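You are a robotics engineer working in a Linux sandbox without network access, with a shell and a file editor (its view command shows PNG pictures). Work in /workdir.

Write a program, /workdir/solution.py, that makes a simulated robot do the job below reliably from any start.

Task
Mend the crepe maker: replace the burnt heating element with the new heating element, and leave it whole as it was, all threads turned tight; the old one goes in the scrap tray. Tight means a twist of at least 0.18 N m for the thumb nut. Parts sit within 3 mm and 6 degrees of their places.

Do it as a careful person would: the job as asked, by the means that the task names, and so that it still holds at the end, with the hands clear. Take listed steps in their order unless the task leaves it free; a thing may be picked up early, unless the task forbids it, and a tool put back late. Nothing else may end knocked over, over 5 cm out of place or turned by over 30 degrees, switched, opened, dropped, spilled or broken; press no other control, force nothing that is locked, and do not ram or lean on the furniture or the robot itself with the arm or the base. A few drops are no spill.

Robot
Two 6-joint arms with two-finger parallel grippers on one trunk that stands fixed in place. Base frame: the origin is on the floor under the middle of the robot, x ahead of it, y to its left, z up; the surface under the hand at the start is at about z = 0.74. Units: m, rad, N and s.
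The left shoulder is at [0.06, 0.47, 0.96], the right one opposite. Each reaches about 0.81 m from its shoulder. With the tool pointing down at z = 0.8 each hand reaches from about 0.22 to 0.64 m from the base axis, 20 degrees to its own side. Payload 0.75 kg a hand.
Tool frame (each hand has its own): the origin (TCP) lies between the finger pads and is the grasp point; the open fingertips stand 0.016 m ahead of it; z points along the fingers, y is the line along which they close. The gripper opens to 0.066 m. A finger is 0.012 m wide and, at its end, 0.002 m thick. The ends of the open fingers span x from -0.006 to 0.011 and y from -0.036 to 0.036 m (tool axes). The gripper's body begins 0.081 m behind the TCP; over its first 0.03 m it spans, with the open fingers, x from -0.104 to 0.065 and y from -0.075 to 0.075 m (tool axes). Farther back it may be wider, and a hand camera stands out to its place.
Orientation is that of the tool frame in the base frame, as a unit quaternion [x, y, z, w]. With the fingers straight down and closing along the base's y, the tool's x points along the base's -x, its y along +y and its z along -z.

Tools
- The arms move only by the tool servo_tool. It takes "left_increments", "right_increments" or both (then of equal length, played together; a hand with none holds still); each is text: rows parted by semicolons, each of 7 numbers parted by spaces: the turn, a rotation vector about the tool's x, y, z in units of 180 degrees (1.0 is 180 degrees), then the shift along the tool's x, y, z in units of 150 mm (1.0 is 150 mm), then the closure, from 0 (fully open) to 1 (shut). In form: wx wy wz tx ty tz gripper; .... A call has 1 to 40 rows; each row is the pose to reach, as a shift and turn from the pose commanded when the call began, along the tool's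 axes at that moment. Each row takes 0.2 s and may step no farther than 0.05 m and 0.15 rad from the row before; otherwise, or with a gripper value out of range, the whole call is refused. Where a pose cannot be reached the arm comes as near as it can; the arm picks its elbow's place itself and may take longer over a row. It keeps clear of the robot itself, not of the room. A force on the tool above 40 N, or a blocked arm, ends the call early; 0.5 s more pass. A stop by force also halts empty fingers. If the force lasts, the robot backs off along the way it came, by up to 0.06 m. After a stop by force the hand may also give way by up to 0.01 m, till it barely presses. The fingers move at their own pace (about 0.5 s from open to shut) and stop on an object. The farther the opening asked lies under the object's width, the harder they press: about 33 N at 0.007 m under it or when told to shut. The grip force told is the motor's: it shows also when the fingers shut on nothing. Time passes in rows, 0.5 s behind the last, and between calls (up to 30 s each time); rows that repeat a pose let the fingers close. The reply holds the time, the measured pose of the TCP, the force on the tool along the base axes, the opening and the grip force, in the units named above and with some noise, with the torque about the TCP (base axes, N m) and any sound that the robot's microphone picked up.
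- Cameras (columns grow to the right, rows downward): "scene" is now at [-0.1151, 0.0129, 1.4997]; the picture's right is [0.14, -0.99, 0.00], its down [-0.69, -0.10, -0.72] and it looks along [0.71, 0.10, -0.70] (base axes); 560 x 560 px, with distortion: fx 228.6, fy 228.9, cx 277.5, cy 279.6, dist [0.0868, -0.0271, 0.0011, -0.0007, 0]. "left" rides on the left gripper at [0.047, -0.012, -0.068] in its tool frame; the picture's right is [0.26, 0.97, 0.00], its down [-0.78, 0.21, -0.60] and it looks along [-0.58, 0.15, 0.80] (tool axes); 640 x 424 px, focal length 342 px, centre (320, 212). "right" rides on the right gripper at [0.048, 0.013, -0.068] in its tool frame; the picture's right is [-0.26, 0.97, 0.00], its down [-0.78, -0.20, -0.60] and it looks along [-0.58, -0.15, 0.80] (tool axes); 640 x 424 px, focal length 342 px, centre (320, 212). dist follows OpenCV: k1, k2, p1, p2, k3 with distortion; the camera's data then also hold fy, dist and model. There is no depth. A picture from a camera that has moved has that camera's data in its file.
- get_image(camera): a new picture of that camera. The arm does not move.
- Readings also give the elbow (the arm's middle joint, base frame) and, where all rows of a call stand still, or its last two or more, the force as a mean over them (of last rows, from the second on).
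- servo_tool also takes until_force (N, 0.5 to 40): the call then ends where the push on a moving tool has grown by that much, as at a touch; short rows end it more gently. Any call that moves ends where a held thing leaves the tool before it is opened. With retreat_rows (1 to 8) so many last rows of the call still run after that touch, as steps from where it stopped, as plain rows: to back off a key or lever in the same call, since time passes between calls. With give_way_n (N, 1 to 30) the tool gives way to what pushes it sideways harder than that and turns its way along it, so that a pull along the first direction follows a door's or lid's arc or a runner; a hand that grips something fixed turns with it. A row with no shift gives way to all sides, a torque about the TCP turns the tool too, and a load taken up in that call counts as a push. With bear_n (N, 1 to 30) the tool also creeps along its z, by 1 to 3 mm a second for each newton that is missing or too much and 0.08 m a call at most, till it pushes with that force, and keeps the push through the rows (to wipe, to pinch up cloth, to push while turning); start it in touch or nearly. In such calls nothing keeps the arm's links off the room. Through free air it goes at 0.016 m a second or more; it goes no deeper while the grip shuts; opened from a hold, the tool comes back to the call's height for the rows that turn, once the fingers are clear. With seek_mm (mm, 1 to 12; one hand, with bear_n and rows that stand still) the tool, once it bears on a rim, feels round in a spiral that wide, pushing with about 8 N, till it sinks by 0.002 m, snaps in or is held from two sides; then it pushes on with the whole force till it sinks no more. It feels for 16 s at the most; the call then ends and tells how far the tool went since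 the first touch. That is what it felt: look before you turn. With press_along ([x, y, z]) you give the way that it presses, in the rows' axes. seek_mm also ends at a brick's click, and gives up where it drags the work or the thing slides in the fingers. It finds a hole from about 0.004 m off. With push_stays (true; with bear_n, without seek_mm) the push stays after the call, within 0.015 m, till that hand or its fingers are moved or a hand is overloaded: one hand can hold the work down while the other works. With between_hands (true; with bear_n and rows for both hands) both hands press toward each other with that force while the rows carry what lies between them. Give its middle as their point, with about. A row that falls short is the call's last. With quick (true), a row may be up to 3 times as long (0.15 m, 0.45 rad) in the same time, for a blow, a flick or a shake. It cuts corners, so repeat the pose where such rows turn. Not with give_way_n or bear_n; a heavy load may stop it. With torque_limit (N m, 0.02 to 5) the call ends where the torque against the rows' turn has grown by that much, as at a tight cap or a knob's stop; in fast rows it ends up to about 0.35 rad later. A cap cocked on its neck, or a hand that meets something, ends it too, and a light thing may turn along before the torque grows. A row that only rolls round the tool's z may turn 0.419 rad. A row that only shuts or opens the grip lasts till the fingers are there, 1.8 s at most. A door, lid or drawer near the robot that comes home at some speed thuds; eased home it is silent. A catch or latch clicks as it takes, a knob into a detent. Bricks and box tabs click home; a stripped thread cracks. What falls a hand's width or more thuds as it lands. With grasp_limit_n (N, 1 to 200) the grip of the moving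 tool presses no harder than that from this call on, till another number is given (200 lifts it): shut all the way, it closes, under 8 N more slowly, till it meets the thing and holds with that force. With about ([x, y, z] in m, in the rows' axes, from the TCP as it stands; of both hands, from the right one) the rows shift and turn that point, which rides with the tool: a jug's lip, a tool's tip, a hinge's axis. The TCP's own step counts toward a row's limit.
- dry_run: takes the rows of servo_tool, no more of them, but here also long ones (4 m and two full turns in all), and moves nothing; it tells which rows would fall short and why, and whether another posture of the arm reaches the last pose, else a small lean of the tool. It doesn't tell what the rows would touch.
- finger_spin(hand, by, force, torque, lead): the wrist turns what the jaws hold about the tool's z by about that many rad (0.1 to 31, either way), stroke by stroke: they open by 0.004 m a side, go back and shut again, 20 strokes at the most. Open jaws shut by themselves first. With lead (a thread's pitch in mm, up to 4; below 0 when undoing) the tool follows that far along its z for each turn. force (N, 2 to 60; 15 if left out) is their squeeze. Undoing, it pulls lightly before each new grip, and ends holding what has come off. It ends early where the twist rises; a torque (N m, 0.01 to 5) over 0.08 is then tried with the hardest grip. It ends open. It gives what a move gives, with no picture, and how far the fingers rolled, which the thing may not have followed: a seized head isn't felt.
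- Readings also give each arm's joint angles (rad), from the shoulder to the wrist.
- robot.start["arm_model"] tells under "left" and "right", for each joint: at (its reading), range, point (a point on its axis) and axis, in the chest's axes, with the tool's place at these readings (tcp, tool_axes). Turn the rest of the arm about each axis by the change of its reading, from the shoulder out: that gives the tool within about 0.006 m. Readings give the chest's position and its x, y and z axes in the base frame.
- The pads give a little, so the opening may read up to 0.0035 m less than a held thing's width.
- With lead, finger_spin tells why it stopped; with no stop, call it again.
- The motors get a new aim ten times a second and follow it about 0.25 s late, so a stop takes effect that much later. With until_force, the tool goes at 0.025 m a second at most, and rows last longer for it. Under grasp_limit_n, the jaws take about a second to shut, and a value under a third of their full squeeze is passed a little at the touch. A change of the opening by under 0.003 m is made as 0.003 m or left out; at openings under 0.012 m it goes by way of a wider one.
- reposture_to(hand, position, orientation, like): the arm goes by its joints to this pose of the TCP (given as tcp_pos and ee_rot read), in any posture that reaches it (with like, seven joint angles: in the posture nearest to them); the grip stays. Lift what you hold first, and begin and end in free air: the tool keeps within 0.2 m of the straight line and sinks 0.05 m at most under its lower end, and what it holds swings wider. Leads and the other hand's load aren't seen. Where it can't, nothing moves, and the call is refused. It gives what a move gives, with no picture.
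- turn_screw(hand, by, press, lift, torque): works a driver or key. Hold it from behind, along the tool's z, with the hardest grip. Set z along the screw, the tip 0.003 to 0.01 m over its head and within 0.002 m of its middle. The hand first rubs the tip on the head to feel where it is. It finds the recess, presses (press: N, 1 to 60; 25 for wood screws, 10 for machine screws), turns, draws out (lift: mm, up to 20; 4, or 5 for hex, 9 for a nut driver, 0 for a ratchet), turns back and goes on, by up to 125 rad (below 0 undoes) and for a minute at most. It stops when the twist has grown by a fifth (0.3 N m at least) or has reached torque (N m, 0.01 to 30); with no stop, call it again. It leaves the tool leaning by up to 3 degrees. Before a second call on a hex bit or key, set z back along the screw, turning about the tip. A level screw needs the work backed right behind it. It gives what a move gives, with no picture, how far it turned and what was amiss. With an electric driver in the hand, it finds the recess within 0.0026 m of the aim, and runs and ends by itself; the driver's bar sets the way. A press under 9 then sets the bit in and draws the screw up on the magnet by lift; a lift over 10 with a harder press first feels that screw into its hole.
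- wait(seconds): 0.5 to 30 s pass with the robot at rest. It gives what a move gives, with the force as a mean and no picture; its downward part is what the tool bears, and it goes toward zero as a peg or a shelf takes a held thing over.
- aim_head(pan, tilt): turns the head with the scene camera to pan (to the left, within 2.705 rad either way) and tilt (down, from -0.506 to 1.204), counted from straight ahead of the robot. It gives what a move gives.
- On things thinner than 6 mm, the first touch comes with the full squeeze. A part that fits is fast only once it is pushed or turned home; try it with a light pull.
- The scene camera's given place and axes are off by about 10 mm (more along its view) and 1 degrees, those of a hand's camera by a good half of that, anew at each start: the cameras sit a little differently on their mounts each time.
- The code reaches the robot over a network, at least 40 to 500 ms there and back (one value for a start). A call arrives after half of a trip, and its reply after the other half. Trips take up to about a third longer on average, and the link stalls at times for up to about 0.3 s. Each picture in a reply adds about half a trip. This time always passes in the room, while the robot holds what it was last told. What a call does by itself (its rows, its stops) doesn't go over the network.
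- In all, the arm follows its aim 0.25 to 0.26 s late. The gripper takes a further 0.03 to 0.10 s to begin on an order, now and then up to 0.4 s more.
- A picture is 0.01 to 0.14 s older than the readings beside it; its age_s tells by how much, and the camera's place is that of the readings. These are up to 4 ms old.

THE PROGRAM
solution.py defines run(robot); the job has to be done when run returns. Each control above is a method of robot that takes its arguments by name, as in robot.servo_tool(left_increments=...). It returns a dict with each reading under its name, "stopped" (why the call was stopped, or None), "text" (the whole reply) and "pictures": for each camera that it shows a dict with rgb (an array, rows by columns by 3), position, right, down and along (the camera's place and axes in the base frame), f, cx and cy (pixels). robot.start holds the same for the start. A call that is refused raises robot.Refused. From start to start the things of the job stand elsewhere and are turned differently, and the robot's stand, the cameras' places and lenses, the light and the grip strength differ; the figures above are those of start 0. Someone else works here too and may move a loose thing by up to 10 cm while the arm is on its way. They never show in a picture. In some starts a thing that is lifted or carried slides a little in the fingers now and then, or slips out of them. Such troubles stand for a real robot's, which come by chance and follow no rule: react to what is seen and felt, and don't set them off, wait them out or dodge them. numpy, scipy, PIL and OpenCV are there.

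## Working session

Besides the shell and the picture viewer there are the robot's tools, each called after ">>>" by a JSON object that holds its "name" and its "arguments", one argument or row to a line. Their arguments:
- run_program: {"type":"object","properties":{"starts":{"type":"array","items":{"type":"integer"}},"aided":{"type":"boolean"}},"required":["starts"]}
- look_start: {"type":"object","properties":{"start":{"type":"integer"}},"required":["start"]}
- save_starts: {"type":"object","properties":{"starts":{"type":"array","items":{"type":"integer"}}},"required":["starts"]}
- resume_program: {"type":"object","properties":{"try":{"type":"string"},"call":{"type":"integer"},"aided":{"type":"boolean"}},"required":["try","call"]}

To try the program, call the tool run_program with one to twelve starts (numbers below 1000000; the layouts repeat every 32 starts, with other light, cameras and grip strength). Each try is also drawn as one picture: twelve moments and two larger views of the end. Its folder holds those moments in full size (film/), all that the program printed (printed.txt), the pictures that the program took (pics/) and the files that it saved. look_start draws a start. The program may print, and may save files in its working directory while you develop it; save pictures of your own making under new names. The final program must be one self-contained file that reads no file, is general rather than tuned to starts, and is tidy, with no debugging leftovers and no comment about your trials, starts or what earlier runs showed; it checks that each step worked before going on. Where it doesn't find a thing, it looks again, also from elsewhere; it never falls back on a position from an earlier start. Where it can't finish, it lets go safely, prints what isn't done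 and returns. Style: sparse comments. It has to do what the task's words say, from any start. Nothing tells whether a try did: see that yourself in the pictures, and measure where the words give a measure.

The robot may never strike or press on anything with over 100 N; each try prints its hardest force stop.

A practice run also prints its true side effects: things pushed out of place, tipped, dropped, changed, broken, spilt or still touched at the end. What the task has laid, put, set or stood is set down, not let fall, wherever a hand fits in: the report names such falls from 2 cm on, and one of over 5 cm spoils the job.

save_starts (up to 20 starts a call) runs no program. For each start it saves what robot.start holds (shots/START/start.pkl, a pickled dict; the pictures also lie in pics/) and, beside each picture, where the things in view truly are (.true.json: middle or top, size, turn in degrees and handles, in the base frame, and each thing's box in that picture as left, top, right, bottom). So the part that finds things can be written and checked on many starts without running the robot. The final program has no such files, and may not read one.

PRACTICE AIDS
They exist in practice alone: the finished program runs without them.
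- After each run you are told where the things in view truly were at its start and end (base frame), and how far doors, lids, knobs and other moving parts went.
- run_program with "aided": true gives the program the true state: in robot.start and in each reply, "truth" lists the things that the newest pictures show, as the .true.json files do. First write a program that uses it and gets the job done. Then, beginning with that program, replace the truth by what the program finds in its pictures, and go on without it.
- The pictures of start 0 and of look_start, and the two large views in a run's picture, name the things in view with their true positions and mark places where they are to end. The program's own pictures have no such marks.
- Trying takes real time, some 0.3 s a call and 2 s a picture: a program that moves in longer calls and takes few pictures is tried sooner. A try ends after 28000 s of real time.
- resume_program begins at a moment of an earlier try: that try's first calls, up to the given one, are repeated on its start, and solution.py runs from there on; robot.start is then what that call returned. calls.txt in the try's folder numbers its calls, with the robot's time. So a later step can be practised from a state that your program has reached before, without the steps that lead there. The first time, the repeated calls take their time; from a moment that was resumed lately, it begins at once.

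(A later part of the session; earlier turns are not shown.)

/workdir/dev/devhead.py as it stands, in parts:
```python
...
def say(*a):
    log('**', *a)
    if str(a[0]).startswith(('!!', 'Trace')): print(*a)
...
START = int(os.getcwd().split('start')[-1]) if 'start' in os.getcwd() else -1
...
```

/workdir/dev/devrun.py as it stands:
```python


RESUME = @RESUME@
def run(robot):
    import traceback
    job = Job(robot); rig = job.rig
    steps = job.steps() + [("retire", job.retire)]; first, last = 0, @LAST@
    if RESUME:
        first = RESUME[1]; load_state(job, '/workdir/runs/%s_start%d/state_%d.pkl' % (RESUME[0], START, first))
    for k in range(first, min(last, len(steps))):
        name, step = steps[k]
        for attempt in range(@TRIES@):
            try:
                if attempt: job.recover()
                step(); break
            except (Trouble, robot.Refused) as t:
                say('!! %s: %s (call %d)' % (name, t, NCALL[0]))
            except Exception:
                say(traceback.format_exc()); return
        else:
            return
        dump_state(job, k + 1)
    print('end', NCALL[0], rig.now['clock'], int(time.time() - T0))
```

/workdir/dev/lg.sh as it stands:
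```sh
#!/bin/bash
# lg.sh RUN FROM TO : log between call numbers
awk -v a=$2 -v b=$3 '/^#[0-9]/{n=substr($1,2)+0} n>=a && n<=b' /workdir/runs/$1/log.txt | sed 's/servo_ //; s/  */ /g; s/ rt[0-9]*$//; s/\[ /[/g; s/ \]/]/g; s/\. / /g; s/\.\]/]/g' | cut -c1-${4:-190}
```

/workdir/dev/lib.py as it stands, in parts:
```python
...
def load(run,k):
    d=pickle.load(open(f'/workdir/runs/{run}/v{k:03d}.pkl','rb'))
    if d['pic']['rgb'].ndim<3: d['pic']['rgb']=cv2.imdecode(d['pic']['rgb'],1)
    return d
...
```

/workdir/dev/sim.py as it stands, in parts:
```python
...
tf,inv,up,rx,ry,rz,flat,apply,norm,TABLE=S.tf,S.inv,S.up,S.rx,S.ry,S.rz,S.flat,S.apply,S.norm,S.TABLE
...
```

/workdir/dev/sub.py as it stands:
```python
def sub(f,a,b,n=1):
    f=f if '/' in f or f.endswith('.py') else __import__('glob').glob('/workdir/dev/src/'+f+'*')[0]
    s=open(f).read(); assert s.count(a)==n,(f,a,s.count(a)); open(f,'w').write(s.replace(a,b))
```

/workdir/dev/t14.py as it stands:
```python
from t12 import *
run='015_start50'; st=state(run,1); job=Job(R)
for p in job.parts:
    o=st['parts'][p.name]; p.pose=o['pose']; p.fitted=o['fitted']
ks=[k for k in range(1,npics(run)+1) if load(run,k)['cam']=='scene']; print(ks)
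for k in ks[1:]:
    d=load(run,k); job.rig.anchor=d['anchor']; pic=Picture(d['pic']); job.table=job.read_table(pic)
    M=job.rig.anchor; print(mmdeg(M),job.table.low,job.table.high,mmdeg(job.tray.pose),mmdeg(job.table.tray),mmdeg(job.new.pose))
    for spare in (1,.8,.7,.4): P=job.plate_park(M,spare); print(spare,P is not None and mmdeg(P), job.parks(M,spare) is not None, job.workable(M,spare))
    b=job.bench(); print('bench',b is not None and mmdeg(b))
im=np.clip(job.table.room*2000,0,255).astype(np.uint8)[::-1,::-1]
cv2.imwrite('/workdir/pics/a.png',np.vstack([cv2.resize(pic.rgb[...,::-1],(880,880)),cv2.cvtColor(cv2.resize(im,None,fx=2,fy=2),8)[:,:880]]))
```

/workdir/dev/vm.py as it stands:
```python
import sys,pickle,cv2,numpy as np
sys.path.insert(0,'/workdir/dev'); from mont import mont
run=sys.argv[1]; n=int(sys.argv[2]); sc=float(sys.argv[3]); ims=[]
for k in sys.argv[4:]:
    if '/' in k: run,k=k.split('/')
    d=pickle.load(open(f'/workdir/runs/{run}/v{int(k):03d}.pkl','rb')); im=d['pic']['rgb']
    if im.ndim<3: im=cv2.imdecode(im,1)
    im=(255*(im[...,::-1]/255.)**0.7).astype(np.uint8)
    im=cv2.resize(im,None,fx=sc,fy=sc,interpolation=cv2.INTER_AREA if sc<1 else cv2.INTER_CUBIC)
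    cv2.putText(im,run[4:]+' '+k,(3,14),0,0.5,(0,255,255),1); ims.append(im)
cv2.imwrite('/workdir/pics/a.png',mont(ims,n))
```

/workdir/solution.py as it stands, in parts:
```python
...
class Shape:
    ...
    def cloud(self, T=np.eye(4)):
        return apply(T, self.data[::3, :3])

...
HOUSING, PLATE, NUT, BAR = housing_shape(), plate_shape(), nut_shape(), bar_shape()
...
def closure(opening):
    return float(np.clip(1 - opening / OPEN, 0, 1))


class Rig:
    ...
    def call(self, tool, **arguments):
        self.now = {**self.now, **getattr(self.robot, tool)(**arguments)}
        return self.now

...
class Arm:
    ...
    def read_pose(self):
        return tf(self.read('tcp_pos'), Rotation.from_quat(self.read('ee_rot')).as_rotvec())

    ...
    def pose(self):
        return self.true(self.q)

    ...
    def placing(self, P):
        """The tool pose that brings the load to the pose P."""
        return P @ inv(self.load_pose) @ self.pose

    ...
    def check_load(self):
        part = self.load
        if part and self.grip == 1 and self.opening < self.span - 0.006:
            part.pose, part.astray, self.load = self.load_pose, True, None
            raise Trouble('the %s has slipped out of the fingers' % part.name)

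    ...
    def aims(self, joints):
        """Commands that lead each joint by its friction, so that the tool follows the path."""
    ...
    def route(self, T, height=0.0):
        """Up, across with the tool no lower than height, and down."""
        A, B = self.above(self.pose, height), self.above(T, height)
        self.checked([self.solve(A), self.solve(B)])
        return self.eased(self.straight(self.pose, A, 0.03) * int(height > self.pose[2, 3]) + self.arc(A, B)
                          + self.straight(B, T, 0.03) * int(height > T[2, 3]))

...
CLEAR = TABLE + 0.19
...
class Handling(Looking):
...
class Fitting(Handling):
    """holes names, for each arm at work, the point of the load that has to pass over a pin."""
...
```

View /workdir/pics/a.png

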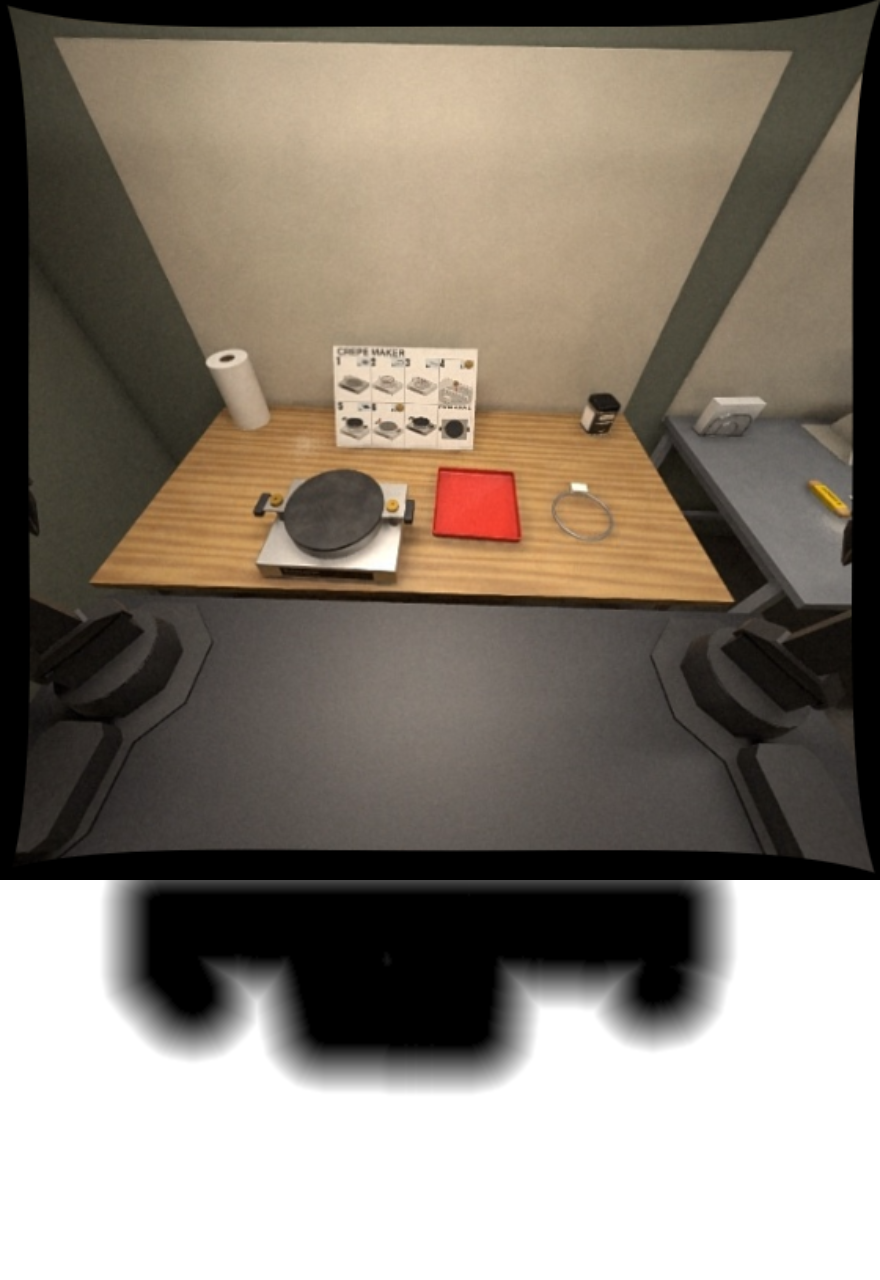

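```bash
cd /workdir/dev; cat > /tmp/e.py <<'E'
from sub import sub
sub('50',"taken, 0.014, 0.012, 0.15)","taken, 0.014, 0.012, 0.25)")
E
python3 - < /tmp/e.py; python3 t14.py
```

```text
[5, 11, 12]
[378.3 225.6 739.7  -0.   -0.  -91. ] [ 0.245 -0.655] [1.095 0.755] [ 480.  -110.   740.     0.     0.    -3.7] [ 475.  -115.   740.     0.     0.    -3.6] [ 450. -385.  740.    0.    0.   75.]
1 False False False
0.8 False False False
0.7 [ 355. -365.  740.    0.    0.  -74.] True True
0.4 [ 355. -365.  740.    0.    0.  -74.] True True
bench [385. 235. 740.  -0.  -0. -97.]
[378.3 225.6 739.7  -0.   -0.  -91. ] [ 0.245 -0.655] [1.095 0.755] [ 480.  -110.   740.     0.     0.    -3.7] [ 475.  -115.   740.     0.     0.    -3.6] [ 450. -385.  740.    0.    0.   75.]
1 False False False
0.8 False False False
0.7 [ 355. -365.  740.    0.    0.  -74.] True True
0.4 [ 355. -365.  740.    0.    0.  -74.] True True
bench [385. 235. 740.  -0.  -0. -97.]
```

```bash
cd /workdir/dev; cat > devdrop.py <<'E'


# deliberate drops, to practise the recovery
RNG = np.random.default_rng([START, @SEED@]); DROPPED = []
def fumble(rig, paths, loser, k):
    rows = {}
    for arm, path in paths.items():
        path = (path + path[-1:] * 6)[:k + 3]; loose = closure(arm.span + 0.005) if arm is loser else 1.0
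        rows[arm.name + '_increments'] = arm.rows([(T, 1.0) for T in path[:k]] + [(T, loose) for T in path[k:]] + [(path[-1], 1.0)] * 3)
    say('!! FUMBLE', loser.load.name, loser.name, k); DROPPED.append(loser.load.name)
    rig.call('servo_tool', **rows)
    for arm in paths: arm.aim = arm.read_pose()
    loser.check_load()
_carry = Handling.carry
def carry(self, arm, P):
    if RNG.random() < @CHANCE@ and arm.load.name not in DROPPED and norm((P - arm.load_pose)[:3, 3]) > 0.08:
        hang = arm.pose[2, 3] - arm.load.shape.cloud(arm.load_pose)[:, 2].min()
        path = arm.route(arm.placing(P), max(CLEAR, TABLE + 0.14 + hang))
        fumble(self.rig, {arm: path}, arm, min(33, int(RNG.random() ** 1.3 * len(path) * 0.8)))
    _carry(self, arm, P)
Handling.carry = carry
_bring = Fitting.bring
def bring(self, holes, *places, step=0.006, free=True):
    if len(holes) == 2 and step > 0.015 and 'plate' not in DROPPED and RNG.random() < @PLATE@:
        move = self.rig.move
        def hook(aims, free):
            self.rig.move = move
            fumble(self.rig, aims, self.arms[RNG.integers(2)], min(33, int(RNG.random() * len(aims[self.left]))))
        self.rig.move = hook
        _bring(self, holes, *places, step=step, free=free)
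    _bring(self, holes, *places, step=step, free=free)
Fitting.bring = bring
E
cat > buildd.sh <<'E'
#!/bin/bash
# usage: buildd.sh CHANCE PLATE SEED [RESUME]
cd /workdir/dev
( cat src/[0-8]*.py devhead.py; sed "s/@CHANCE@/$1/; s/@PLATE@/$2/; s/@SEED@/$3/" devdrop.py; sed "s/@LAST@/${5:-99}/; s/@TRIES@/6/; s/@RESUME@/${4:-None}/" devrun.py ) > ../solution.py
python3 -m py_compile ../solution.py
E
chmod +x buildd.sh; ./buildd.sh 0.18 0.06 1; for s in 1 4 5 6 10 11; do python3 sim.py $s 2>&1 | cut -c1-150 | tail -8; done
```

```text
1 !! FUMBLE right thumb nut left 18
1 !! FUMBLE inner thumb nut left 0
1 !! FUMBLE burnt element right 12
end 474 774.8999999999993 8
1 left out: [] 775 s [474] [175] 0 drops cpu 9
4 !! FUMBLE left thumb nut left 0
4 !! FUMBLE right thumb nut left 17
4 !! FUMBLE burnt element right 1
end 473 781.0999999999996 7
4 left out: [] 781 s [473] [174] 0 drops cpu 7
5 !! FUMBLE inner thumb nut left 8
5 !! FUMBLE clamp bar left 5
5 !! FUMBLE right thumb nut left 10
end 467 764.0999999999997 6
5 left out: [] 764 s [467] [172] 0 drops cpu 6
6 !! FUMBLE burnt element left 9
6 !! FUMBLE plate left 1
end 504 826.6999999999992 7
6 left out: [] 827 s [504] [171] 0 drops cpu 7
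10 !! FUMBLE new element right 18
10 !! FUMBLE right thumb nut left 7
10 !! FUMBLE burnt element left 2
end 498 842.9999999999989 7
10 left out: [] 843 s [498] [178] 0 drops cpu 7
11 !! FUMBLE plate right 6
end 451 750.4999999999999 5
11 left out: [] 750 s [451] [162] 0 drops cpu 6
```

```bash
cd /workdir/dev; cp -r src src_v4
```

```text
(no output)
```

>>> {"name": "run_program", "arguments": {
  "starts": [65,68,69,70],
  "aided": true
}}

```text
start 65: the program ran to its end; ended at 253 s after 105 calls; force stops 0; side effects: none; picture: runs/016_start65/film.png
truly, at the start (base frame, m): crepe maker housing middle [0.485, 0.096, 0.801], turned -74.0 degrees; heating element middle [0.423, -0.226, 0.752], turned -4.0 degrees; crepe plate middle [0.485, 0.096, 0.834], turned -74.0 degrees; thumb nut middle [0.449, 0.221, 0.858], turned -74.0 degrees; thumb nut middle [0.521, -0.029, 0.858], turned -74.0 degrees; maker scrap top [0.65, -0.32, 0.744], turned -90.0 degrees
truly, at the end (base frame, m): crepe maker housing middle [0.404, 0.209, 0.801], turned -93.0 degrees; heating element middle [0.698, 0.173, 0.799], turned -53.0 degrees; crepe plate middle [0.404, 0.209, 0.834], turned -93.0 degrees; thumb nut middle [0.398, 0.079, 0.858], turned -99.0 degrees; maker scrap top [0.65, -0.32, 0.744], turned -90.0 degrees; leaflet middle [0.792, 0.092, 0.873], turned -95.0 degrees
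!! lay the new element ready: the new element has slipped out of the fingers (call 69)
!! lay the new element ready: the new element is out of reach (call 101)
!! lay the new element ready: the new element is out of reach (call 102)
!! lay the new element ready: the new element is out of reach (call 103)
!! lay the new element ready: the new element is out of reach (call 104)
!! lay the new element ready: the new element is out of reach (call 105)

start 68: the program ran to its end; ended at 1792 s after 770 calls; force stops 0; side effects: none; picture: runs/016_start68/film.png
truly, at the start (base frame, m): crepe maker housing middle [0.491, 0.161, 0.801], turned -121.0 degrees; heating element middle [0.37, -0.231, 0.752], turned -165.0 degrees; crepe plate middle [0.491, 0.161, 0.834], turned -121.0 degrees; thumb nut middle [0.558, 0.273, 0.858], turned -121.0 degrees; thumb nut middle [0.425, 0.05, 0.858], turned -121.0 degrees; maker scrap top [0.65, -0.27, 0.744], turned -90.0 degrees; scrap tray middle [0.65, -0.27, 0.751], turned -90.0 degrees
truly, at the end (base frame, m): crepe maker housing middle [0.498, 0.166, 0.801], turned -120.0 degrees; crepe plate middle [0.498, 0.165, 0.834], turned -119.0 degrees; thumb nut middle [0.563, 0.279, 0.858], turned 104.0 degrees; thumb nut middle [0.434, 0.053, 0.858], turned -136.0 degrees; burnt heating element middle [0.651, -0.267, 0.756], turned -90.0 degrees; maker scrap top [0.65, -0.27, 0.744], turned -90.0 degrees
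!! lay the new element ready: the new element has slipped out of the fingers (call 49)
!! FUMBLE inner thumb nut left 6
!! take the inner thumb nut off: the inner thumb nut has slipped out of the fingers (call 200)
!! take the inner thumb nut off: the inner thumb nut has slipped out of the fingers (call 260)
!! FUMBLE clamp bar left 7
!! take the clamp bar off: the clamp bar has slipped out of the fingers (call 306)
!! take the clamp bar off: there is no place within reach for the clamp bar (call 317)
!! FUMBLE burnt element left 0
!! pull the burnt element out: the burnt element has slipped out of the fingers (call 337)
!! put the clamp bar back: the clamp bar has slipped out of the fingers (call 395)
!! screw the inner thumb nut tight: the fingers missed the inner thumb nut (call 441)
end 770 1791.8 7041

start 69: the program ran to its end; ended at 953 s after 270 calls; force stops 0; side effects: none; picture: runs/016_start69/film.png
truly, at the start (base frame, m): crepe maker housing middle [0.464, 0.188, 0.801], turned -131.0 degrees; heating element middle [0.339, -0.25, 0.752], turned 156.0 degrees; crepe plate middle [0.464, 0.188, 0.834], turned -131.0 degrees; thumb nut middle [0.549, 0.286, 0.858], turned -131.0 degrees; thumb nut middle [0.378, 0.09, 0.858], turned -131.0 degrees; maker scrap top [0.6, -0.17, 0.744], turned -90.0 degrees; scrap tray middle [0.6, -0.17, 0.751], turned -90.0 degrees
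truly, at the end (base frame, m): crepe maker housing middle [0.464, 0.188, 0.801], turned -131.0 degrees; heating element middle [0.573, 0.386, 0.803], turned -163.0 degrees; crepe plate middle [0.464, 0.188, 0.834], turned -131.0 degrees; thumb nut middle [0.549, 0.286, 0.858], turned -131.0 degrees; thumb nut middle [0.378, 0.09, 0.858], turned -131.0 degrees; maker scrap top [0.6, -0.17, 0.744], turned -90.0 degrees; scrap tray middle [0.6, -0.17, 0.751], turned -90.0 degrees; leaflet middle [0.779, 0.2, 0.873], turned -90.0 degrees; strawberry crepe roll middle [0.365, -0.965, 0.75], turned 0.0 degrees
!! lay the new element ready: the new element is not where it was (call 44)
!! lay the new element ready: the new element is not where it was (call 130)
!! lay the new element ready: the new element cannot be found (call 225)
!! lay the new element ready: the new element is out of reach (call 268)
!! lay the new element ready: the new element is out of reach (call 269)
!! lay the new element ready: the new element is out of reach (call 270)

start 70: the program ran to its end; ended at 1759 s after 766 calls; force stops 4, the hardest at 40 N; side effects: none; picture: runs/016_start70/film.png
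truly, at the start (base frame, m): crepe maker housing middle [0.5, 0.138, 0.801], turned -82.0 degrees; heating element middle [0.417, -0.407, 0.752], turned -151.0 degrees; crepe plate middle [0.5, 0.138, 0.834], turned -82.0 degrees; thumb nut middle [0.481, 0.266, 0.858], turned -82.0 degrees; thumb nut middle [0.519, 0.009, 0.858], turned -82.0 degrees; maker scrap top [0.65, -0.27, 0.744], turned -90.0 degrees; scrap tray middle [0.65, -0.27, 0.751], turned -90.0 degrees
truly, at the end (base frame, m): crepe maker housing middle [0.498, 0.152, 0.801], turned -80.0 degrees; crepe plate middle [0.499, 0.15, 0.834], turned -80.0 degrees; thumb nut middle [0.476, 0.28, 0.858], turned 171.0 degrees; thumb nut middle [0.521, 0.024, 0.858], turned -84.0 degrees; burnt heating element middle [0.654, -0.266, 0.756], turned -90.0 degrees; maker scrap top [0.65, -0.27, 0.744], turned -90.0 degrees
!! take the left thumb nut off: there is no place within reach for the left thumb nut (call 97)
!! FUMBLE left thumb nut left 15
the left thumb nut has slipped out of the fingers
!! FUMBLE clamp bar left 1
!! take the clamp bar off: the clamp bar has slipped out of the fingers (call 256)
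!! FUMBLE burnt element left 16
!! pull the burnt element out: the burnt element has slipped out of the fingers (call 283)
!! put the clamp bar back: the clamp bar is not down in its seat (call 360)
!! FUMBLE right thumb nut left 17
!! screw the right thumb nut tight: the right thumb nut has slipped out of the fingers (call 573)
!! screw the right thumb nut tight: row 1 steps farther than a row can; nothing moved (call 575)
end 765 1758.3 7262
```

```bash
cd /workdir/dev; ./lg.sh 016_start65 55 106 170 | head -150
```

```text
#55 109.5 right=17 R[383.6 -64.8 939.2] F[-8.0, -11.5, -2.1] T[0.07, -0.03, -0.1] op 65.9/0
#56 pic 20 right
maker 0.82 325 12 [1.9 -0.7 -0 -0 0 -0.1] [-0.8 0.3 -0.6 0.1 0.3 0.1]
seek new element 0.92 501 shown 0.89 gap -1.3 [407 -43 742] tilt 2
#57 115.8 right=8 R[404.2 -74 924.6] F[9.7, 10.5, 0.3] T[-0.01, 0.08, -0.09] op 65.9/0
#58 pic 21 right
maker 0.75 667 12 [0.3 -0.1 -0 -0 0 0] [-0.6 -0.1 0.3 -0 0.3 0]
seek new element 0.69 406 shown 0.89 gap 2.4 [409 -44 745] tilt 2
found new element [408.6 -44.4 741.2 0 0 -30.2]
#59 126.3 right=34 R[201.8 -697.8 980.8] F[3.3, -4.8, 1.5] T[0.09, 0.02, 0.06] op 65.9/0
#60 135.0 left=40 L[416.5 -23.2 921.1] F[-6.5, 11.0, -0.5] T[-0.03, 0.12, 0.09] op 44.0/0
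#61 137.6 left=10 L[347.1 -88.3 780.7] F[-0.4, -0.1, 6.9] T[0.03, 0.04, 0.0] op 43.7/0
#62 pic 22 left
maker 0.00 0 12 [0 0 0 0 0 0] [0 -0 0 0 0 0]
spot new element 0.82 369 [-5.4 -3.4 -0.3 -0.1 -0.3 0.9]
#63 139.7 left=5 L[355.3 -103.3 761.1] F[-2.8, 4.5, 2.5] T[-0.05, -0.06, -0.01] op 44.0/0
#64 140.4 left=1 L[356.9 -101.9 760.4] F[-2.4, 5.2, -0.6] T[-0.01, 0.08, -0.01] op 44.0/0
#65 141.4 left=1 L[358.2 -103.4 761.4] F[0.9, -1.8, -2.2] T[0.01, 0.0, 0.02] op 44.0/0
#66 142.9 left=1 L[357.6 -104.3 762] F[2.8, -7.4, 0.1] T[0.12, 0.11, 0.08] op 25.7/29
#67 144.0 left=3 L[355.4 -98.1 775.4] F[4.0, -8.6, -6.3] T[-0.09, 0.03, 0.0] op 25.7/28
#68 pic 23 left
load 0.44 119 18 [3 1 -0.2 -0.8 -1.1 -1.2] tilt 0.6
load 0.93 274 60 [21.9 0.6 0.3 -0.5 -0.5 -1.6] tilt 1.2
maker 0.00 0 12 [0 0 0 0 0 0] [0 -0 0 0 0 0]
#69 149.3 left=40 L[519 137.7 954.5] F[0.9, -1.4, 1.0] T[0.02, 0.12, 0.01] op 0.0/22 stopped in row 17 (left hand): the held thing left the tool; the commanded pose is no
** !! lay the new element ready: the new element has slipped out of the fingers (call 69)
#70 150.3 left=2 right=2 L[519.1 137.7 954.5] F[1.1, 0.1, 0.7] T[0.02, 0.12, -0.01] op 0.0/22 R[200.1 -697.3 979] F[0.1, 3.0, -0.2] T[0.04, -0.04, -0.12] op 65.9/0
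#71 153.3 left=12 L[442 194.7 934.7] F[9.2, -5.9, -0.6] T[0.0, -0.1, -0.06] op 65.9/0
#72 pic 24 left
maker 0.99 373 12 [-0.9 -0.3 -0 -0 -0 -0.2] [-0.1 -0.1 0 -0 -0.2 -0.2]
seek new element 0.76 354 shown 0.79 gap 52.4 [580 53 847] tilt 42
seek new element 0.69 354 shown 0.92 gap 33.6 [604 185 835] tilt 42
seek new element 0.67 364 shown 0.94 gap 36.4 [574 101 856] tilt 42
seek new element 0.66 330 shown 1.00 gap 50.3 [592 78 839] tilt 42
seek new element 0.67 306 shown 0.88 gap 53.8 [571 56 855] tilt 42
seek new element 0.64 303 shown 1.00 gap 28.9 [615 67 817] tilt 42
seek new element 0.63 306 shown 1.00 gap 33.5 [609 55 821] tilt 42
seek new element 0.61 290 shown 0.85 gap 34.0 [601 202 839] tilt 42
seek new element 0.59 298 shown 0.93 gap 42.7 [618 152 841] tilt 41
seek new element 0.57 203 shown 0.90 gap -5.0 [608 195 797] tilt 42
seek new element 0.54 317 shown 1.00 gap 38.8 [594 157 837] tilt 44
seek new element 0.50 253 shown 1.00 gap 43.4 [600 148 851] tilt 41
#73 162.8 left=27 L[201.3 695.8 982.8] F[3.0, 4.8, 1.5] T[-0.11, 0.0, 0.03] op 65.9/0
#74 pic 25 scene
table: maker 0.89 289 [-21.8 16.8 8 0.4 0.7 0.9]
table [0.295 -0.685] [1.095 0.69] []
#75 168.1 right=21 R[585.3 -450.4 919.5] F[-9.9, -0.3, -0.5] T[-0.06, 0.07, 0.07] op 65.9/0
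#76 pic 26 right
maker 0.00 0 12 [0 0 0 0 0 0] [0 0 0 0 0 0]
seek new element 0.61 207 shown 1.00 gap 4.9 [894 -566 784] tilt 33
seek new element 0.56 147 shown 0.89 gap -11.4 [938 -602 774] tilt 30
seek new element 0.53 194 shown 1.00 gap 13.0 [878 -553 760] tilt 5
seek new element 0.54 162 shown 1.00 gap -1.6 [915 -578 776] tilt 31
seek new element 0.50 182 shown 1.00 gap 22.0 [827 -411 809] tilt 30
seek new element 0.50 159 shown 0.99 gap -4.6 [869 -393 782] tilt 29
seek new element 0.48 177 shown 0.99 gap 8.1 [849 -400 795] tilt 29
seek new element 0.46 169 shown 1.00 gap 13.2 [859 -537 759] tilt 1
seek new element 0.45 154 shown 1.00 gap 3.5 [890 -556 747] tilt 1
seek new element 0.42 146 shown 1.00 gap 3.8 [874 -598 748] tilt 0
seek new element 0.40 106 shown 0.68 gap 2.7 [891 -584 791] tilt 42
seek new element 0.42 165 shown 1.00 gap 31.9 [845 -537 777] tilt 1
#77 173.8 right=11 R[557.4 -222 923.3] F[11.3, 4.4, -0.7] T[-0.05, 0.1, -0.01] op 65.9/0
#78 pic 27 right
maker 0.00 0 12 [0 0 0 0 0 0] [0 0 0 0 0 0]
seek new element 0.82 216 shown 1.00 gap -13.8 [871 -235 774] tilt 30
seek new element 0.69 225 shown 0.96 gap 35.7 [785 -231 824] tilt 30
seek new element 0.66 228 shown 0.98 gap 49.4 [791 -52 833] tilt 30
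seek new element 0.64 229 shown 1.00 gap 51.1 [781 -74 838] tilt 30
seek new element 0.62 208 shown 1.00 gap 18.0 [836 -222 794] tilt 30
seek new element 0.63 183 shown 1.00 gap 1.9 [886 -52 778] tilt 30
#79 183.0 right=30 R[200.6 -696.7 985.8] F[3.8, -4.6, -0.2] T[-0.07, 0.01, -0.08] op 65.9/0
#80 185.1 left=8 L[311.5 621.3 936.3] F[-5.6, -3.2, -1.2] T[-0.05, -0.04, -0.08] op 65.9/0
#81 pic 28 left
maker 0.00 0 12 [0 0 0 0 0 0] [0 -0 -0 0 0 0]
seek new element 0.36 182 shown 0.86 gap 34.9 [410 649 833] tilt 54
seek new element 0.34 207 shown 0.89 gap 4.1 [357 633 794] tilt 44
seek new element 0.30 152 shown 0.78 gap 55.2 [417 641 854] tilt 54
seek new element 0.30 158 shown 1.00 gap 8.7 [402 660 808] tilt 55
seek new element 0.27 121 shown 1.00 gap -25.0 [434 668 778] tilt 53
seek new element 0.25 127 shown 0.64 gap 65.9 [357 629 858] tilt 46
seek new element 0.25 124 shown 1.00 gap -10.2 [379 665 786] tilt 51
seek new element 0.28 185 shown 0.91 gap 25.4 [351 630 793] tilt 23
seek new element 0.20 99 shown 0.96 gap -10.8 [417 662 783] tilt 48
seek new element 0.21 106 shown 0.96 gap 3.7 [412 658 799] tilt 51
seek new element 0.21 124 shown 1.00 gap 11.6 [355 653 804] tilt 47
seek new element 0.17 111 shown 0.90 gap 18.7 [351 624 796] tilt 31
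#82 192.8 left=18 L[507.7 258.2 931.5] F[-10.4, 5.9, -2.1] T[-0.06, -0.07, 0.04] op 65.9/0
#83 pic 29 left
maker 0.98 257 12 [-0.3 -0.6 -0 -0 -0 0] [-0.4 -0.5 -0.2 -0.4 -0 -0.1]
seek new element 0.62 246 shown 1.00 gap -1.4 [649 208 804] tilt 45
seek new element 0.48 229 shown 0.84 gap 24.0 [697 181 810] tilt 29
seek new element 0.49 283 shown 0.83 gap 63.2 [651 226 856] tilt 16
seek new element 0.47 246 shown 0.85 gap 45.8 [687 186 817] tilt 26
seek new element 0.44 186 shown 1.00 gap -3.0 [681 194 781] tilt 37
seek new element 0.45 243 shown 1.00 gap 70.8 [685 185 815] tilt 3
seek new element 0.42 200 shown 1.00 gap 19.8 [679 192 792] tilt 26
seek new element 0.41 208 shown 0.85 gap 57.1 [691 185 819] tilt 18
seek new element 0.39 231 shown 0.83 gap 60.1 [665 196 858] tilt 3
seek new element 0.36 193 shown 0.94 gap 77.1 [665 205 840] tilt 3
seek new element 0.36 220 shown 0.94 gap 46.5 [634 223 845] tilt 1
seek new element 0.31 190 shown 1.00 gap 71.5 [660 218 841] tilt 2
#84 199.5 left=10 L[380.6 256.7 937.3] F[7.7, -4.5, -0.4] T[0.09, 0.05, -0.08] op 65.9/0
#85 pic 30 left
maker 0.94 529 12 [-0.4 -0.5 -0 -0 -0 -0.1] [0.1 -0 0.1 -0.1 -0.1 -0.1]
seek new element 0.65 327 shown 0.93 gap 10.6 [516 138 861] tilt 43
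#86 206.0 left=12 L[443.6 109.6 1012.3] F[-7.9, 8.4, -4.2] T[-0.09, 0.0, -0.09] op 65.9/0
#87 pic 31 left
maker 0.98 367 12 [-0.1 -0.2 -0.1 0 -0 0.1] [-0 0.5 -0.3 0.5 0.1 -0]
seek new element 0.51 217 shown 1.00 gap 37.2 [567 186 858] tilt 47
seek new element 0.51 208 shown 0.95 gap 32.2 [545 188 872] tilt 42
seek new element 0.46 191 shown 1.00 gap 19.4 [563 169 837] tilt 45
seek new element 0.36 150 shown 0.97 gap 3.1 [557 142 823] tilt 30
seek new element 0.37 189 shown 0.97 gap 7.3 [558 149 886] tilt 46
seek new element 0.36 188 shown 0.94 gap 25.4 [546 137 888] tilt 30
seek new element 0.31 130 shown 0.96 gap 12.6 [564 120 812] tilt 26
seek new element 0.34 168 shown 1.00 gap 25.3 [550 121 850] tilt 46
seek new element 0.34 179 shown 0.97 gap 12.0 [553 129 876] tilt 45
seek new element 0.31 148 shown 0.99 gap 17.3 [547 171 868] tilt 35
seek new element 0.34 190 shown 0.95 gap 22.5 [564 148 880] tilt 53
seek new element 0.28 152 shown 0.98 gap 25.1 [537 105 867] tilt 43
#88 211.9 left=12 L[503.4 210.8 1009.7] F[11.8, -5.4, 3.0] T[0.13, 0.08, 0.03] op 65.9/0
#89 pic 32 left
maker 0.98 251 12 [-0.2 -0.3 -0.1 0 -0 -0.1] [0.5 -0 -0.9 -0.1 -0.5 -0.2]
seek new element 0.49 228 shown 0.94 gap -11.0 [566 108 815] tilt 31
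seek new element 0.34 164 shown 0.81 gap 18.8 [544 112 881] tilt 55
seek new element 0.33 161 shown 0.96 gap -10.2 [564 119 806] tilt 30
seek new element 0.07 18 shown 0.76 gap -4.1 [513 100 810] tilt 39
seek new element 0.31 170 shown 0.95 gap 18.8 [566 108 881] tilt 44
seek new element 0.21 78 shown 0.87 gap -10.8 [489 105 837] tilt 45
seek new element 0.27 150 shown 0.92 gap 11.8 [535 97 870] tilt 55
seek new element 0.29 184 shown 0.87 gap 8.7 [553 139 879] tilt 44
seek new element 0.10 34 shown 0.88 gap 2.4 [528 102 791] tilt 40
seek new element 0.21 103 shown 0.95 gap -10.8 [550 104 836] tilt 47
seek new element 0.11 43 shown 0.86 gap -9.4 [482 122 857] tilt 45
seek new element 0.10 49 shown 0.87 gap -3.1 [521 128 873] tilt 45
#90 217.0 left=10 L[381.5 139.4 940.5] F[1.8, -0.4, 2.0] T[0.0, 0.09, -0.1] op 65.9/0
#91 pic 33 left
maker 0.96 493 12 [-0.1 -0.1 -0 -0 -0 0] [-0.1 -0.2 0.3 -0 -0.1 -0]
seek new element 0.63 293 shown 1.00 gap 19.2 [516 76 862] tilt 44
seek new element 0.62 304 shown 1.00 gap 18.8 [517 79 862] tilt 45
seek new element 0.55 222 shown 0.83 gap 49.1 [550 52 864] tilt 43
seek new element 0.00 0 shown 0.00 gap -373.8 [987 327 391] tilt 160
seek new element 0.00 0 shown 0.00 gap -380.2 [995 314 382] tilt 162
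seek new element 0.48 225 shown 0.95 gap 19.0 [532 65 853] tilt 27
seek new element 0.46 229 shown 0.90 gap 20.8 [503 56 876] tilt 30
seek new element 0.35 86 shown 0.68 gap 0.4 [541 145 807] tilt 45
seek new element 0.31 80 shown 0.61 gap -17.6 [519 138 823] tilt 55
seek new element 0.25 77 shown 0.65 gap 3.8 [513 149 835] tilt 45
seek new element 0.07 14 shown 0.79 gap -20.1 [427 119 828] tilt 50
seek new element 0.08 20 shown 0.80 gap -18.5 [418 124 838] tilt 49
```

View /workdir/runs/016_start65/film.png

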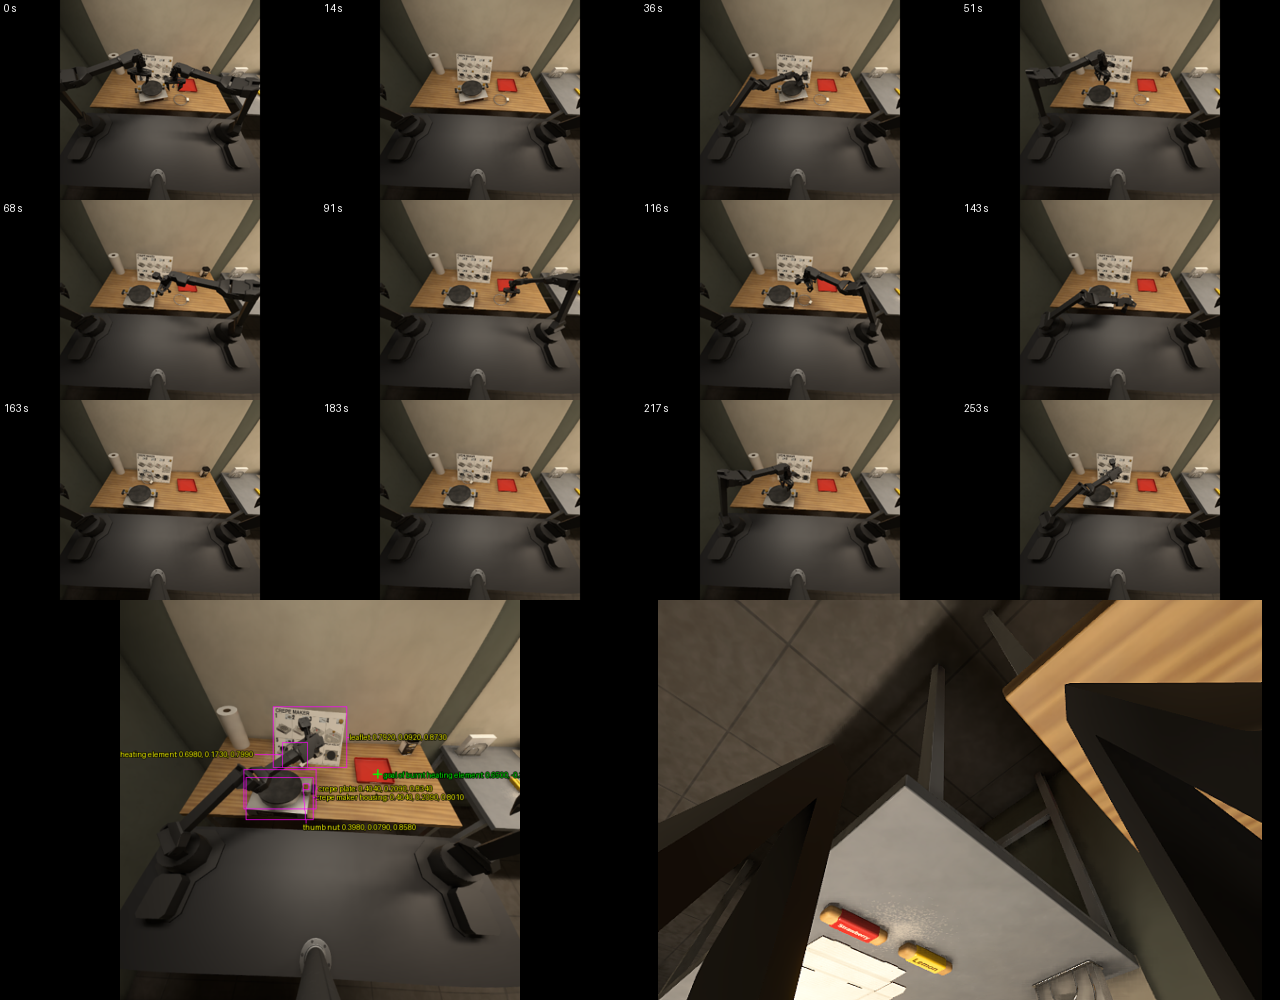

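```bash
cd /workdir/dev; python3 vm.py 016_start65 4 0.6 22 23 24 25 29 30 33 35 36 37 016_start69/13 14 15 16 17 18 19 20 21 22; ./lg.sh 016_start65 92 106 150 | grep -vE 'seek.* 0\.[0-5]' | head -40; ./lg.sh 016_start69 22 60 150 | grep -vE 'seek.* 0\.[0-5]' | head -90
```

```text
#92 222.1 left=6 L[482 148.5 931.8] F[-9.8, 6.5, -1.7] T[0.03, -0.07, 0.04] op 65.9/0
#93 pic 34 left
maker 0.98 335 12 [0.1 -0.1 -0 -0 -0 -0] [0 -0.3 0.1 -0.3 -0.2 -0]
seek new element 0.65 265 shown 1.00 gap 4.8 [643 56 795] tilt 44
#94 227.7 left=8 L[537.7 64.9 929.4] F[-9.9, 10.2, -2.0] T[-0.06, -0.04, -0.07] op 65.9/0
#95 pic 35 left
maker 0.00 0 12 [0 0 0 0 0 0] [0 0 -0 0 0 0]
#96 233.4 left=13 L[569.4 163.9 925.1] F[10.7, -4.8, -0.6] T[0.05, 0.08, -0.01] op 65.9/0
#97 pic 36 left
maker 0.00 0 12 [0 0 0 0 0 0] [-0 0 0 0 0 0]
#98 238.8 left=11 L[558.2 294.2 930] F[8.0, -3.1, -2.2] T[-0.03, -0.09, -0.03] op 65.9/0
#99 pic 37 left
maker 0.00 0 12 [0 0 0 0 0 0] [-0 -0 -0 0 0 0]
seek new element 0.63 269 shown 0.75 gap 25.8 [691 179 804] tilt 32
seek new element 0.63 261 shown 0.77 gap -8.0 [707 176 791] tilt 56
#100 245.7 left=14 L[580.9 100.5 932.8] F[-11.5, 11.0, -0.9] T[-0.08, 0.05, -0.1] op 65.9/0
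#101 pic 38 left
maker 0.00 0 12 [0 0 0 0 0 0] [0 0 -0 0 0 0]
seek new element 0.63 266 shown 0.74 gap 3.7 [722 188 791] tilt 41
found new element [724.7 187.9 787.7 -34.7 -32.6 104.3]
** !! lay the new element ready: the new element is out of reach (call 101)
#102 249.5 left=2 right=2 L[581.1 100.2 934.6] F[-11.7, 11.2, -1.8] T[-0.11, -0.05, -0.01] op 65.9/0 R[200 -695.8 985.9] F[0.4, -0.2, 1.2] T[0.06, 0.0
** !! lay the new element ready: the new element is out of reach (call 102)
#103 250.6 left=2 right=2 L[582 99.4 935.9] F[-4.7, 5.3, 0.5] T[0.08, 0.0, -0.03] op 65.9/0 R[199.8 -696.7 985.1] F[0.8, -1.5, 1.4] T[0.06, 0.01, 0.04
** !! lay the new element ready: the new element is out of reach (call 103)
#104 251.7 left=2 right=2 L[582.4 98.5 939.2] F[-12.1, 11.6, -1.5] T[-0.05, -0.12, 0.05] op 65.9/0 R[200.5 -697.4 985] F[-0.7, 0.5, 1.7] T[0.07, -0.02
** !! lay the new element ready: the new element is out of reach (call 104)
#105 252.8 left=2 right=2 L[583 98.4 942.2] F[-12.6, 12.2, -1.0] T[-0.14, -0.02, -0.01] op 65.9/0 R[200.5 -697.5 984.5] F[-0.1, 1.6, -0.1] T[0.07, 0.0
** !! lay the new element ready: the new element is out of reach (call 105)
#22 pic 9 right
maker 0.97 848 84 [-19.8 -1.9 0 0 -0 2.3] [0 0.1 0 0.1 -0.1 -0]
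#23 60.3 right=7 R[389.1 43.5 937.1] F[-0.3, 0.9, 2.7] T[-0.12, 0.0, -0.12] op 66.0/0
#24 pic 10 right
maker 0.93 956 84 [2.8 -1.5 0.2 0 -0 -1] [0.5 0.2 0.3 0.2 -0.2 0]
STATE 2 call 24 rt 199
#25 66.6 right=14 R[299.3 -271.3 939.3] F[4.8, 4.6, -0.1] T[0.01, 0.06, 0.07] op 66.0/0
#26 pic 11 right
maker 1.00 55 12 [0 0 0 0 0 0] [-0.8 1.6 0.2 -0.9 -0.2 -0.3]
seek new element 0.96 563 shown 1.00 gap 1.8 [336 -250 745] tilt 0
#27 73.4 right=7 R[325.1 -275.8 929.3] F[-3.2, -3.3, -1.3] T[-0.02, 0.04, -0.08] op 66.0/0
#28 pic 12 right
maker 0.98 84 12 [1.8 0.6 0 0 -0 -0.2] [-1.1 -0.5 -0.7 -0.6 -0.1 -0.1]
seek new element 0.85 500 shown 0.99 gap -2.9 [331 -251 741] tilt 3
found new element [330.7 -250.5 736.8 0 0 154.5]
#29 81.5 right=16 R[360.9 -179.5 799.5] F[1.6, 0.2, 2.7] T[-0.03, 0.09, 0.05] op 44.0/0
#30 pic 13 right
maker 0.00 0 12 [0 0 0 0 0 0] [-0 -0 -0 0 0 0]
spot new element 0.97 340 [-3.5 0.4 4.1 0 -0.5 2.3]
#31 84.3 right=3 R[361.4 -182.6 768.4] F[-0.6, 1.3, 3.0] T[-0.11, 0.05, -0.04] op 44.0/0
#32 85.8 right=1 R[361.6 -182.6 768] F[-0.7, 2.2, 4.3] T[-0.3, 0.21, -0.11] op 25.7/31
#33 87.3 right=3 R[360.1 -183.8 794.2] F[-1.1, 0.1, -5.4] T[0.12, -0.07, -0.09] op 25.7/31
#34 pic 14 right
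load 0.89 307 18 [-0.1 -0.6 1.2 0.7 -0.7 -0.1] tilt 1.6
maker 0.00 0 12 [0 0 0 0 0 0] [-0 -0 0 0 0 0]
#35 94.4 right=25 R[307.3 -105.4 783.7] F[0.8, 0.5, 0.5] T[-0.1, 0.07, -0.06] op 25.7/30
#36 pic 15 right
load 0.88 291 18 [-0 -0.1 -0.8 -0.3 0.3 0.1] tilt 0.4
maker 0.00 0 12 [0 0 0 0 0 0] [-0 0 0 0 0 0]
#37 97.0 right=3 R[310.1 -103.8 767.8] F[-3.8, -6.0, 1.4] T[-0.11, 0.14, 0.05] op 25.7/31
#38 98.1 right=1 R[311.4 -102 768.1] F[-2.1, -3.5, 2.7] T[-0.06, 0.07, 0.07] op 43.7/0
#39 99.9 right=4 R[312.4 -100 800.3] F[1.0, -0.9, -4.8] T[0.05, -0.06, 0.03] op 43.7/0
#40 pic 16 right
spot new element 0.95 437 [1.2 2.6 -2 -1 -0.6 0.1]
#41 109.5 right=38 R[201.4 -698.6 981.1] F[3.3, -3.7, -0.1] T[-0.09, 0.0, -0.09] op 43.7/0
#42 118.5 left=40 L[372.8 -23.7 921] F[-4.7, 10.3, -0.9] T[0.07, 0.04, -0.06] op 44.0/0
#43 121.4 left=10 L[299.6 -80.7 780.3] F[0.1, 0.0, 1.6] T[0.04, -0.01, -0.05] op 44.0/0
#44 pic 17 left
maker 0.00 0 12 [0 0 0 0 0 0] [-0 0 0 0 0 0]
spot new element 0.20 107 [17.5 -8.1 15.7 -0.8 -0.6 -3.7]
** !! lay the new element ready: the new element is not where it was (call 44)
#45 124.0 left=2 right=2 L[299 -79.7 779] F[-2.4, 4.3, 0.4] T[-0.02, 0.03, 0.03] op 44.0/0 R[200.5 -697.7 980.9] F[-0.6, -0.6, 0.3] T[0.03, 0.05, 0.08
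#46 127.1 left=11 L[294.3 -69.1 920.7] F[-0.3, 0.2, -4.4] T[-0.08, 0.0, -0.01] op 44.0/0
#47 136.3 left=40 L[219 698 977.5] F[4.7, 4.9, 1.0] T[0.06, 0.0, 0.08] op 44.0/0
#48 137.8 left=3 L[201.8 698.9 976.2] F[3.4, 4.0, 0.6] T[0.05, 0.01, 0.11] op 44.0/0
#49 145.2 right=32 R[344.1 -86.7 928.5] F[-4.8, -6.4, 0.3] T[-0.13, 0.01, 0.04] op 65.8/0
#50 pic 18 right
maker 0.90 441 12 [0.6 0.3 0.1 0 -0 -0] [0.2 0.6 0.7 0.4 0.4 -0]
#51 157.8 right=32 R[200.4 -696.9 978.2] F[3.3, -2.6, 0.9] T[0.09, 0.02, -0.14] op 65.8/0
#52 pic 19 scene
table: maker 0.91 260 [17.7 5.9 -8.5 -0.4 -0.6 -0]
table [0.24 -0.535] [1.095 0.86] []
#53 165.1 right=26 R[330.1 -165 926.9] F[-4.5, -5.6, -1.4] T[0.09, 0.0, 0.07] op 65.8/0
#54 pic 20 right
maker 1.00 183 12 [-0.1 0.3 -0 0 -0 0.1] [-1 0.4 -1.9 0.1 -0.5 -0.1]
#55 172.7 right=8 R[351.5 -170.8 927.8] F[5.3, 6.9, -0.6] T[0.03, 0.06, -0.1] op 65.8/0
#56 pic 21 right
maker 0.93 311 12 [0.3 -0.1 -0 0 0 -0.2] [-2.6 -0.2 -0.5 -0 0.7 -0.6]
seek new element 0.91 592 shown 0.98 gap 0.7 [359 -145 744] tilt 0
found new element [359.3 -144.9 740.2 0 0 -54.2]
#57 181.4 right=20 R[299.3 -188.5 804.7] F[0.5, 0.0, 2.3] T[-0.1, 0.0, -0.05] op 43.7/0
#58 pic 22 right
maker 0.00 0 12 [0 0 0 0 0 0] [-0 0 -0 0 0 0]
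spot new element 0.94 428 [2.3 0.3 1.3 0.4 -0.3 -0.2]
#59 184.4 right=5 R[302.2 -193 769.1] F[0.3, 0.2, 1.9] T[-0.05, 0.06, -0.01] op 43.7/0
#60 185.9 right=1 R[302.2 -193.1 768.7] F[0.1, 0.8, 5.2] T[0.12, 0.17, -0.01] op 25.7/31
```

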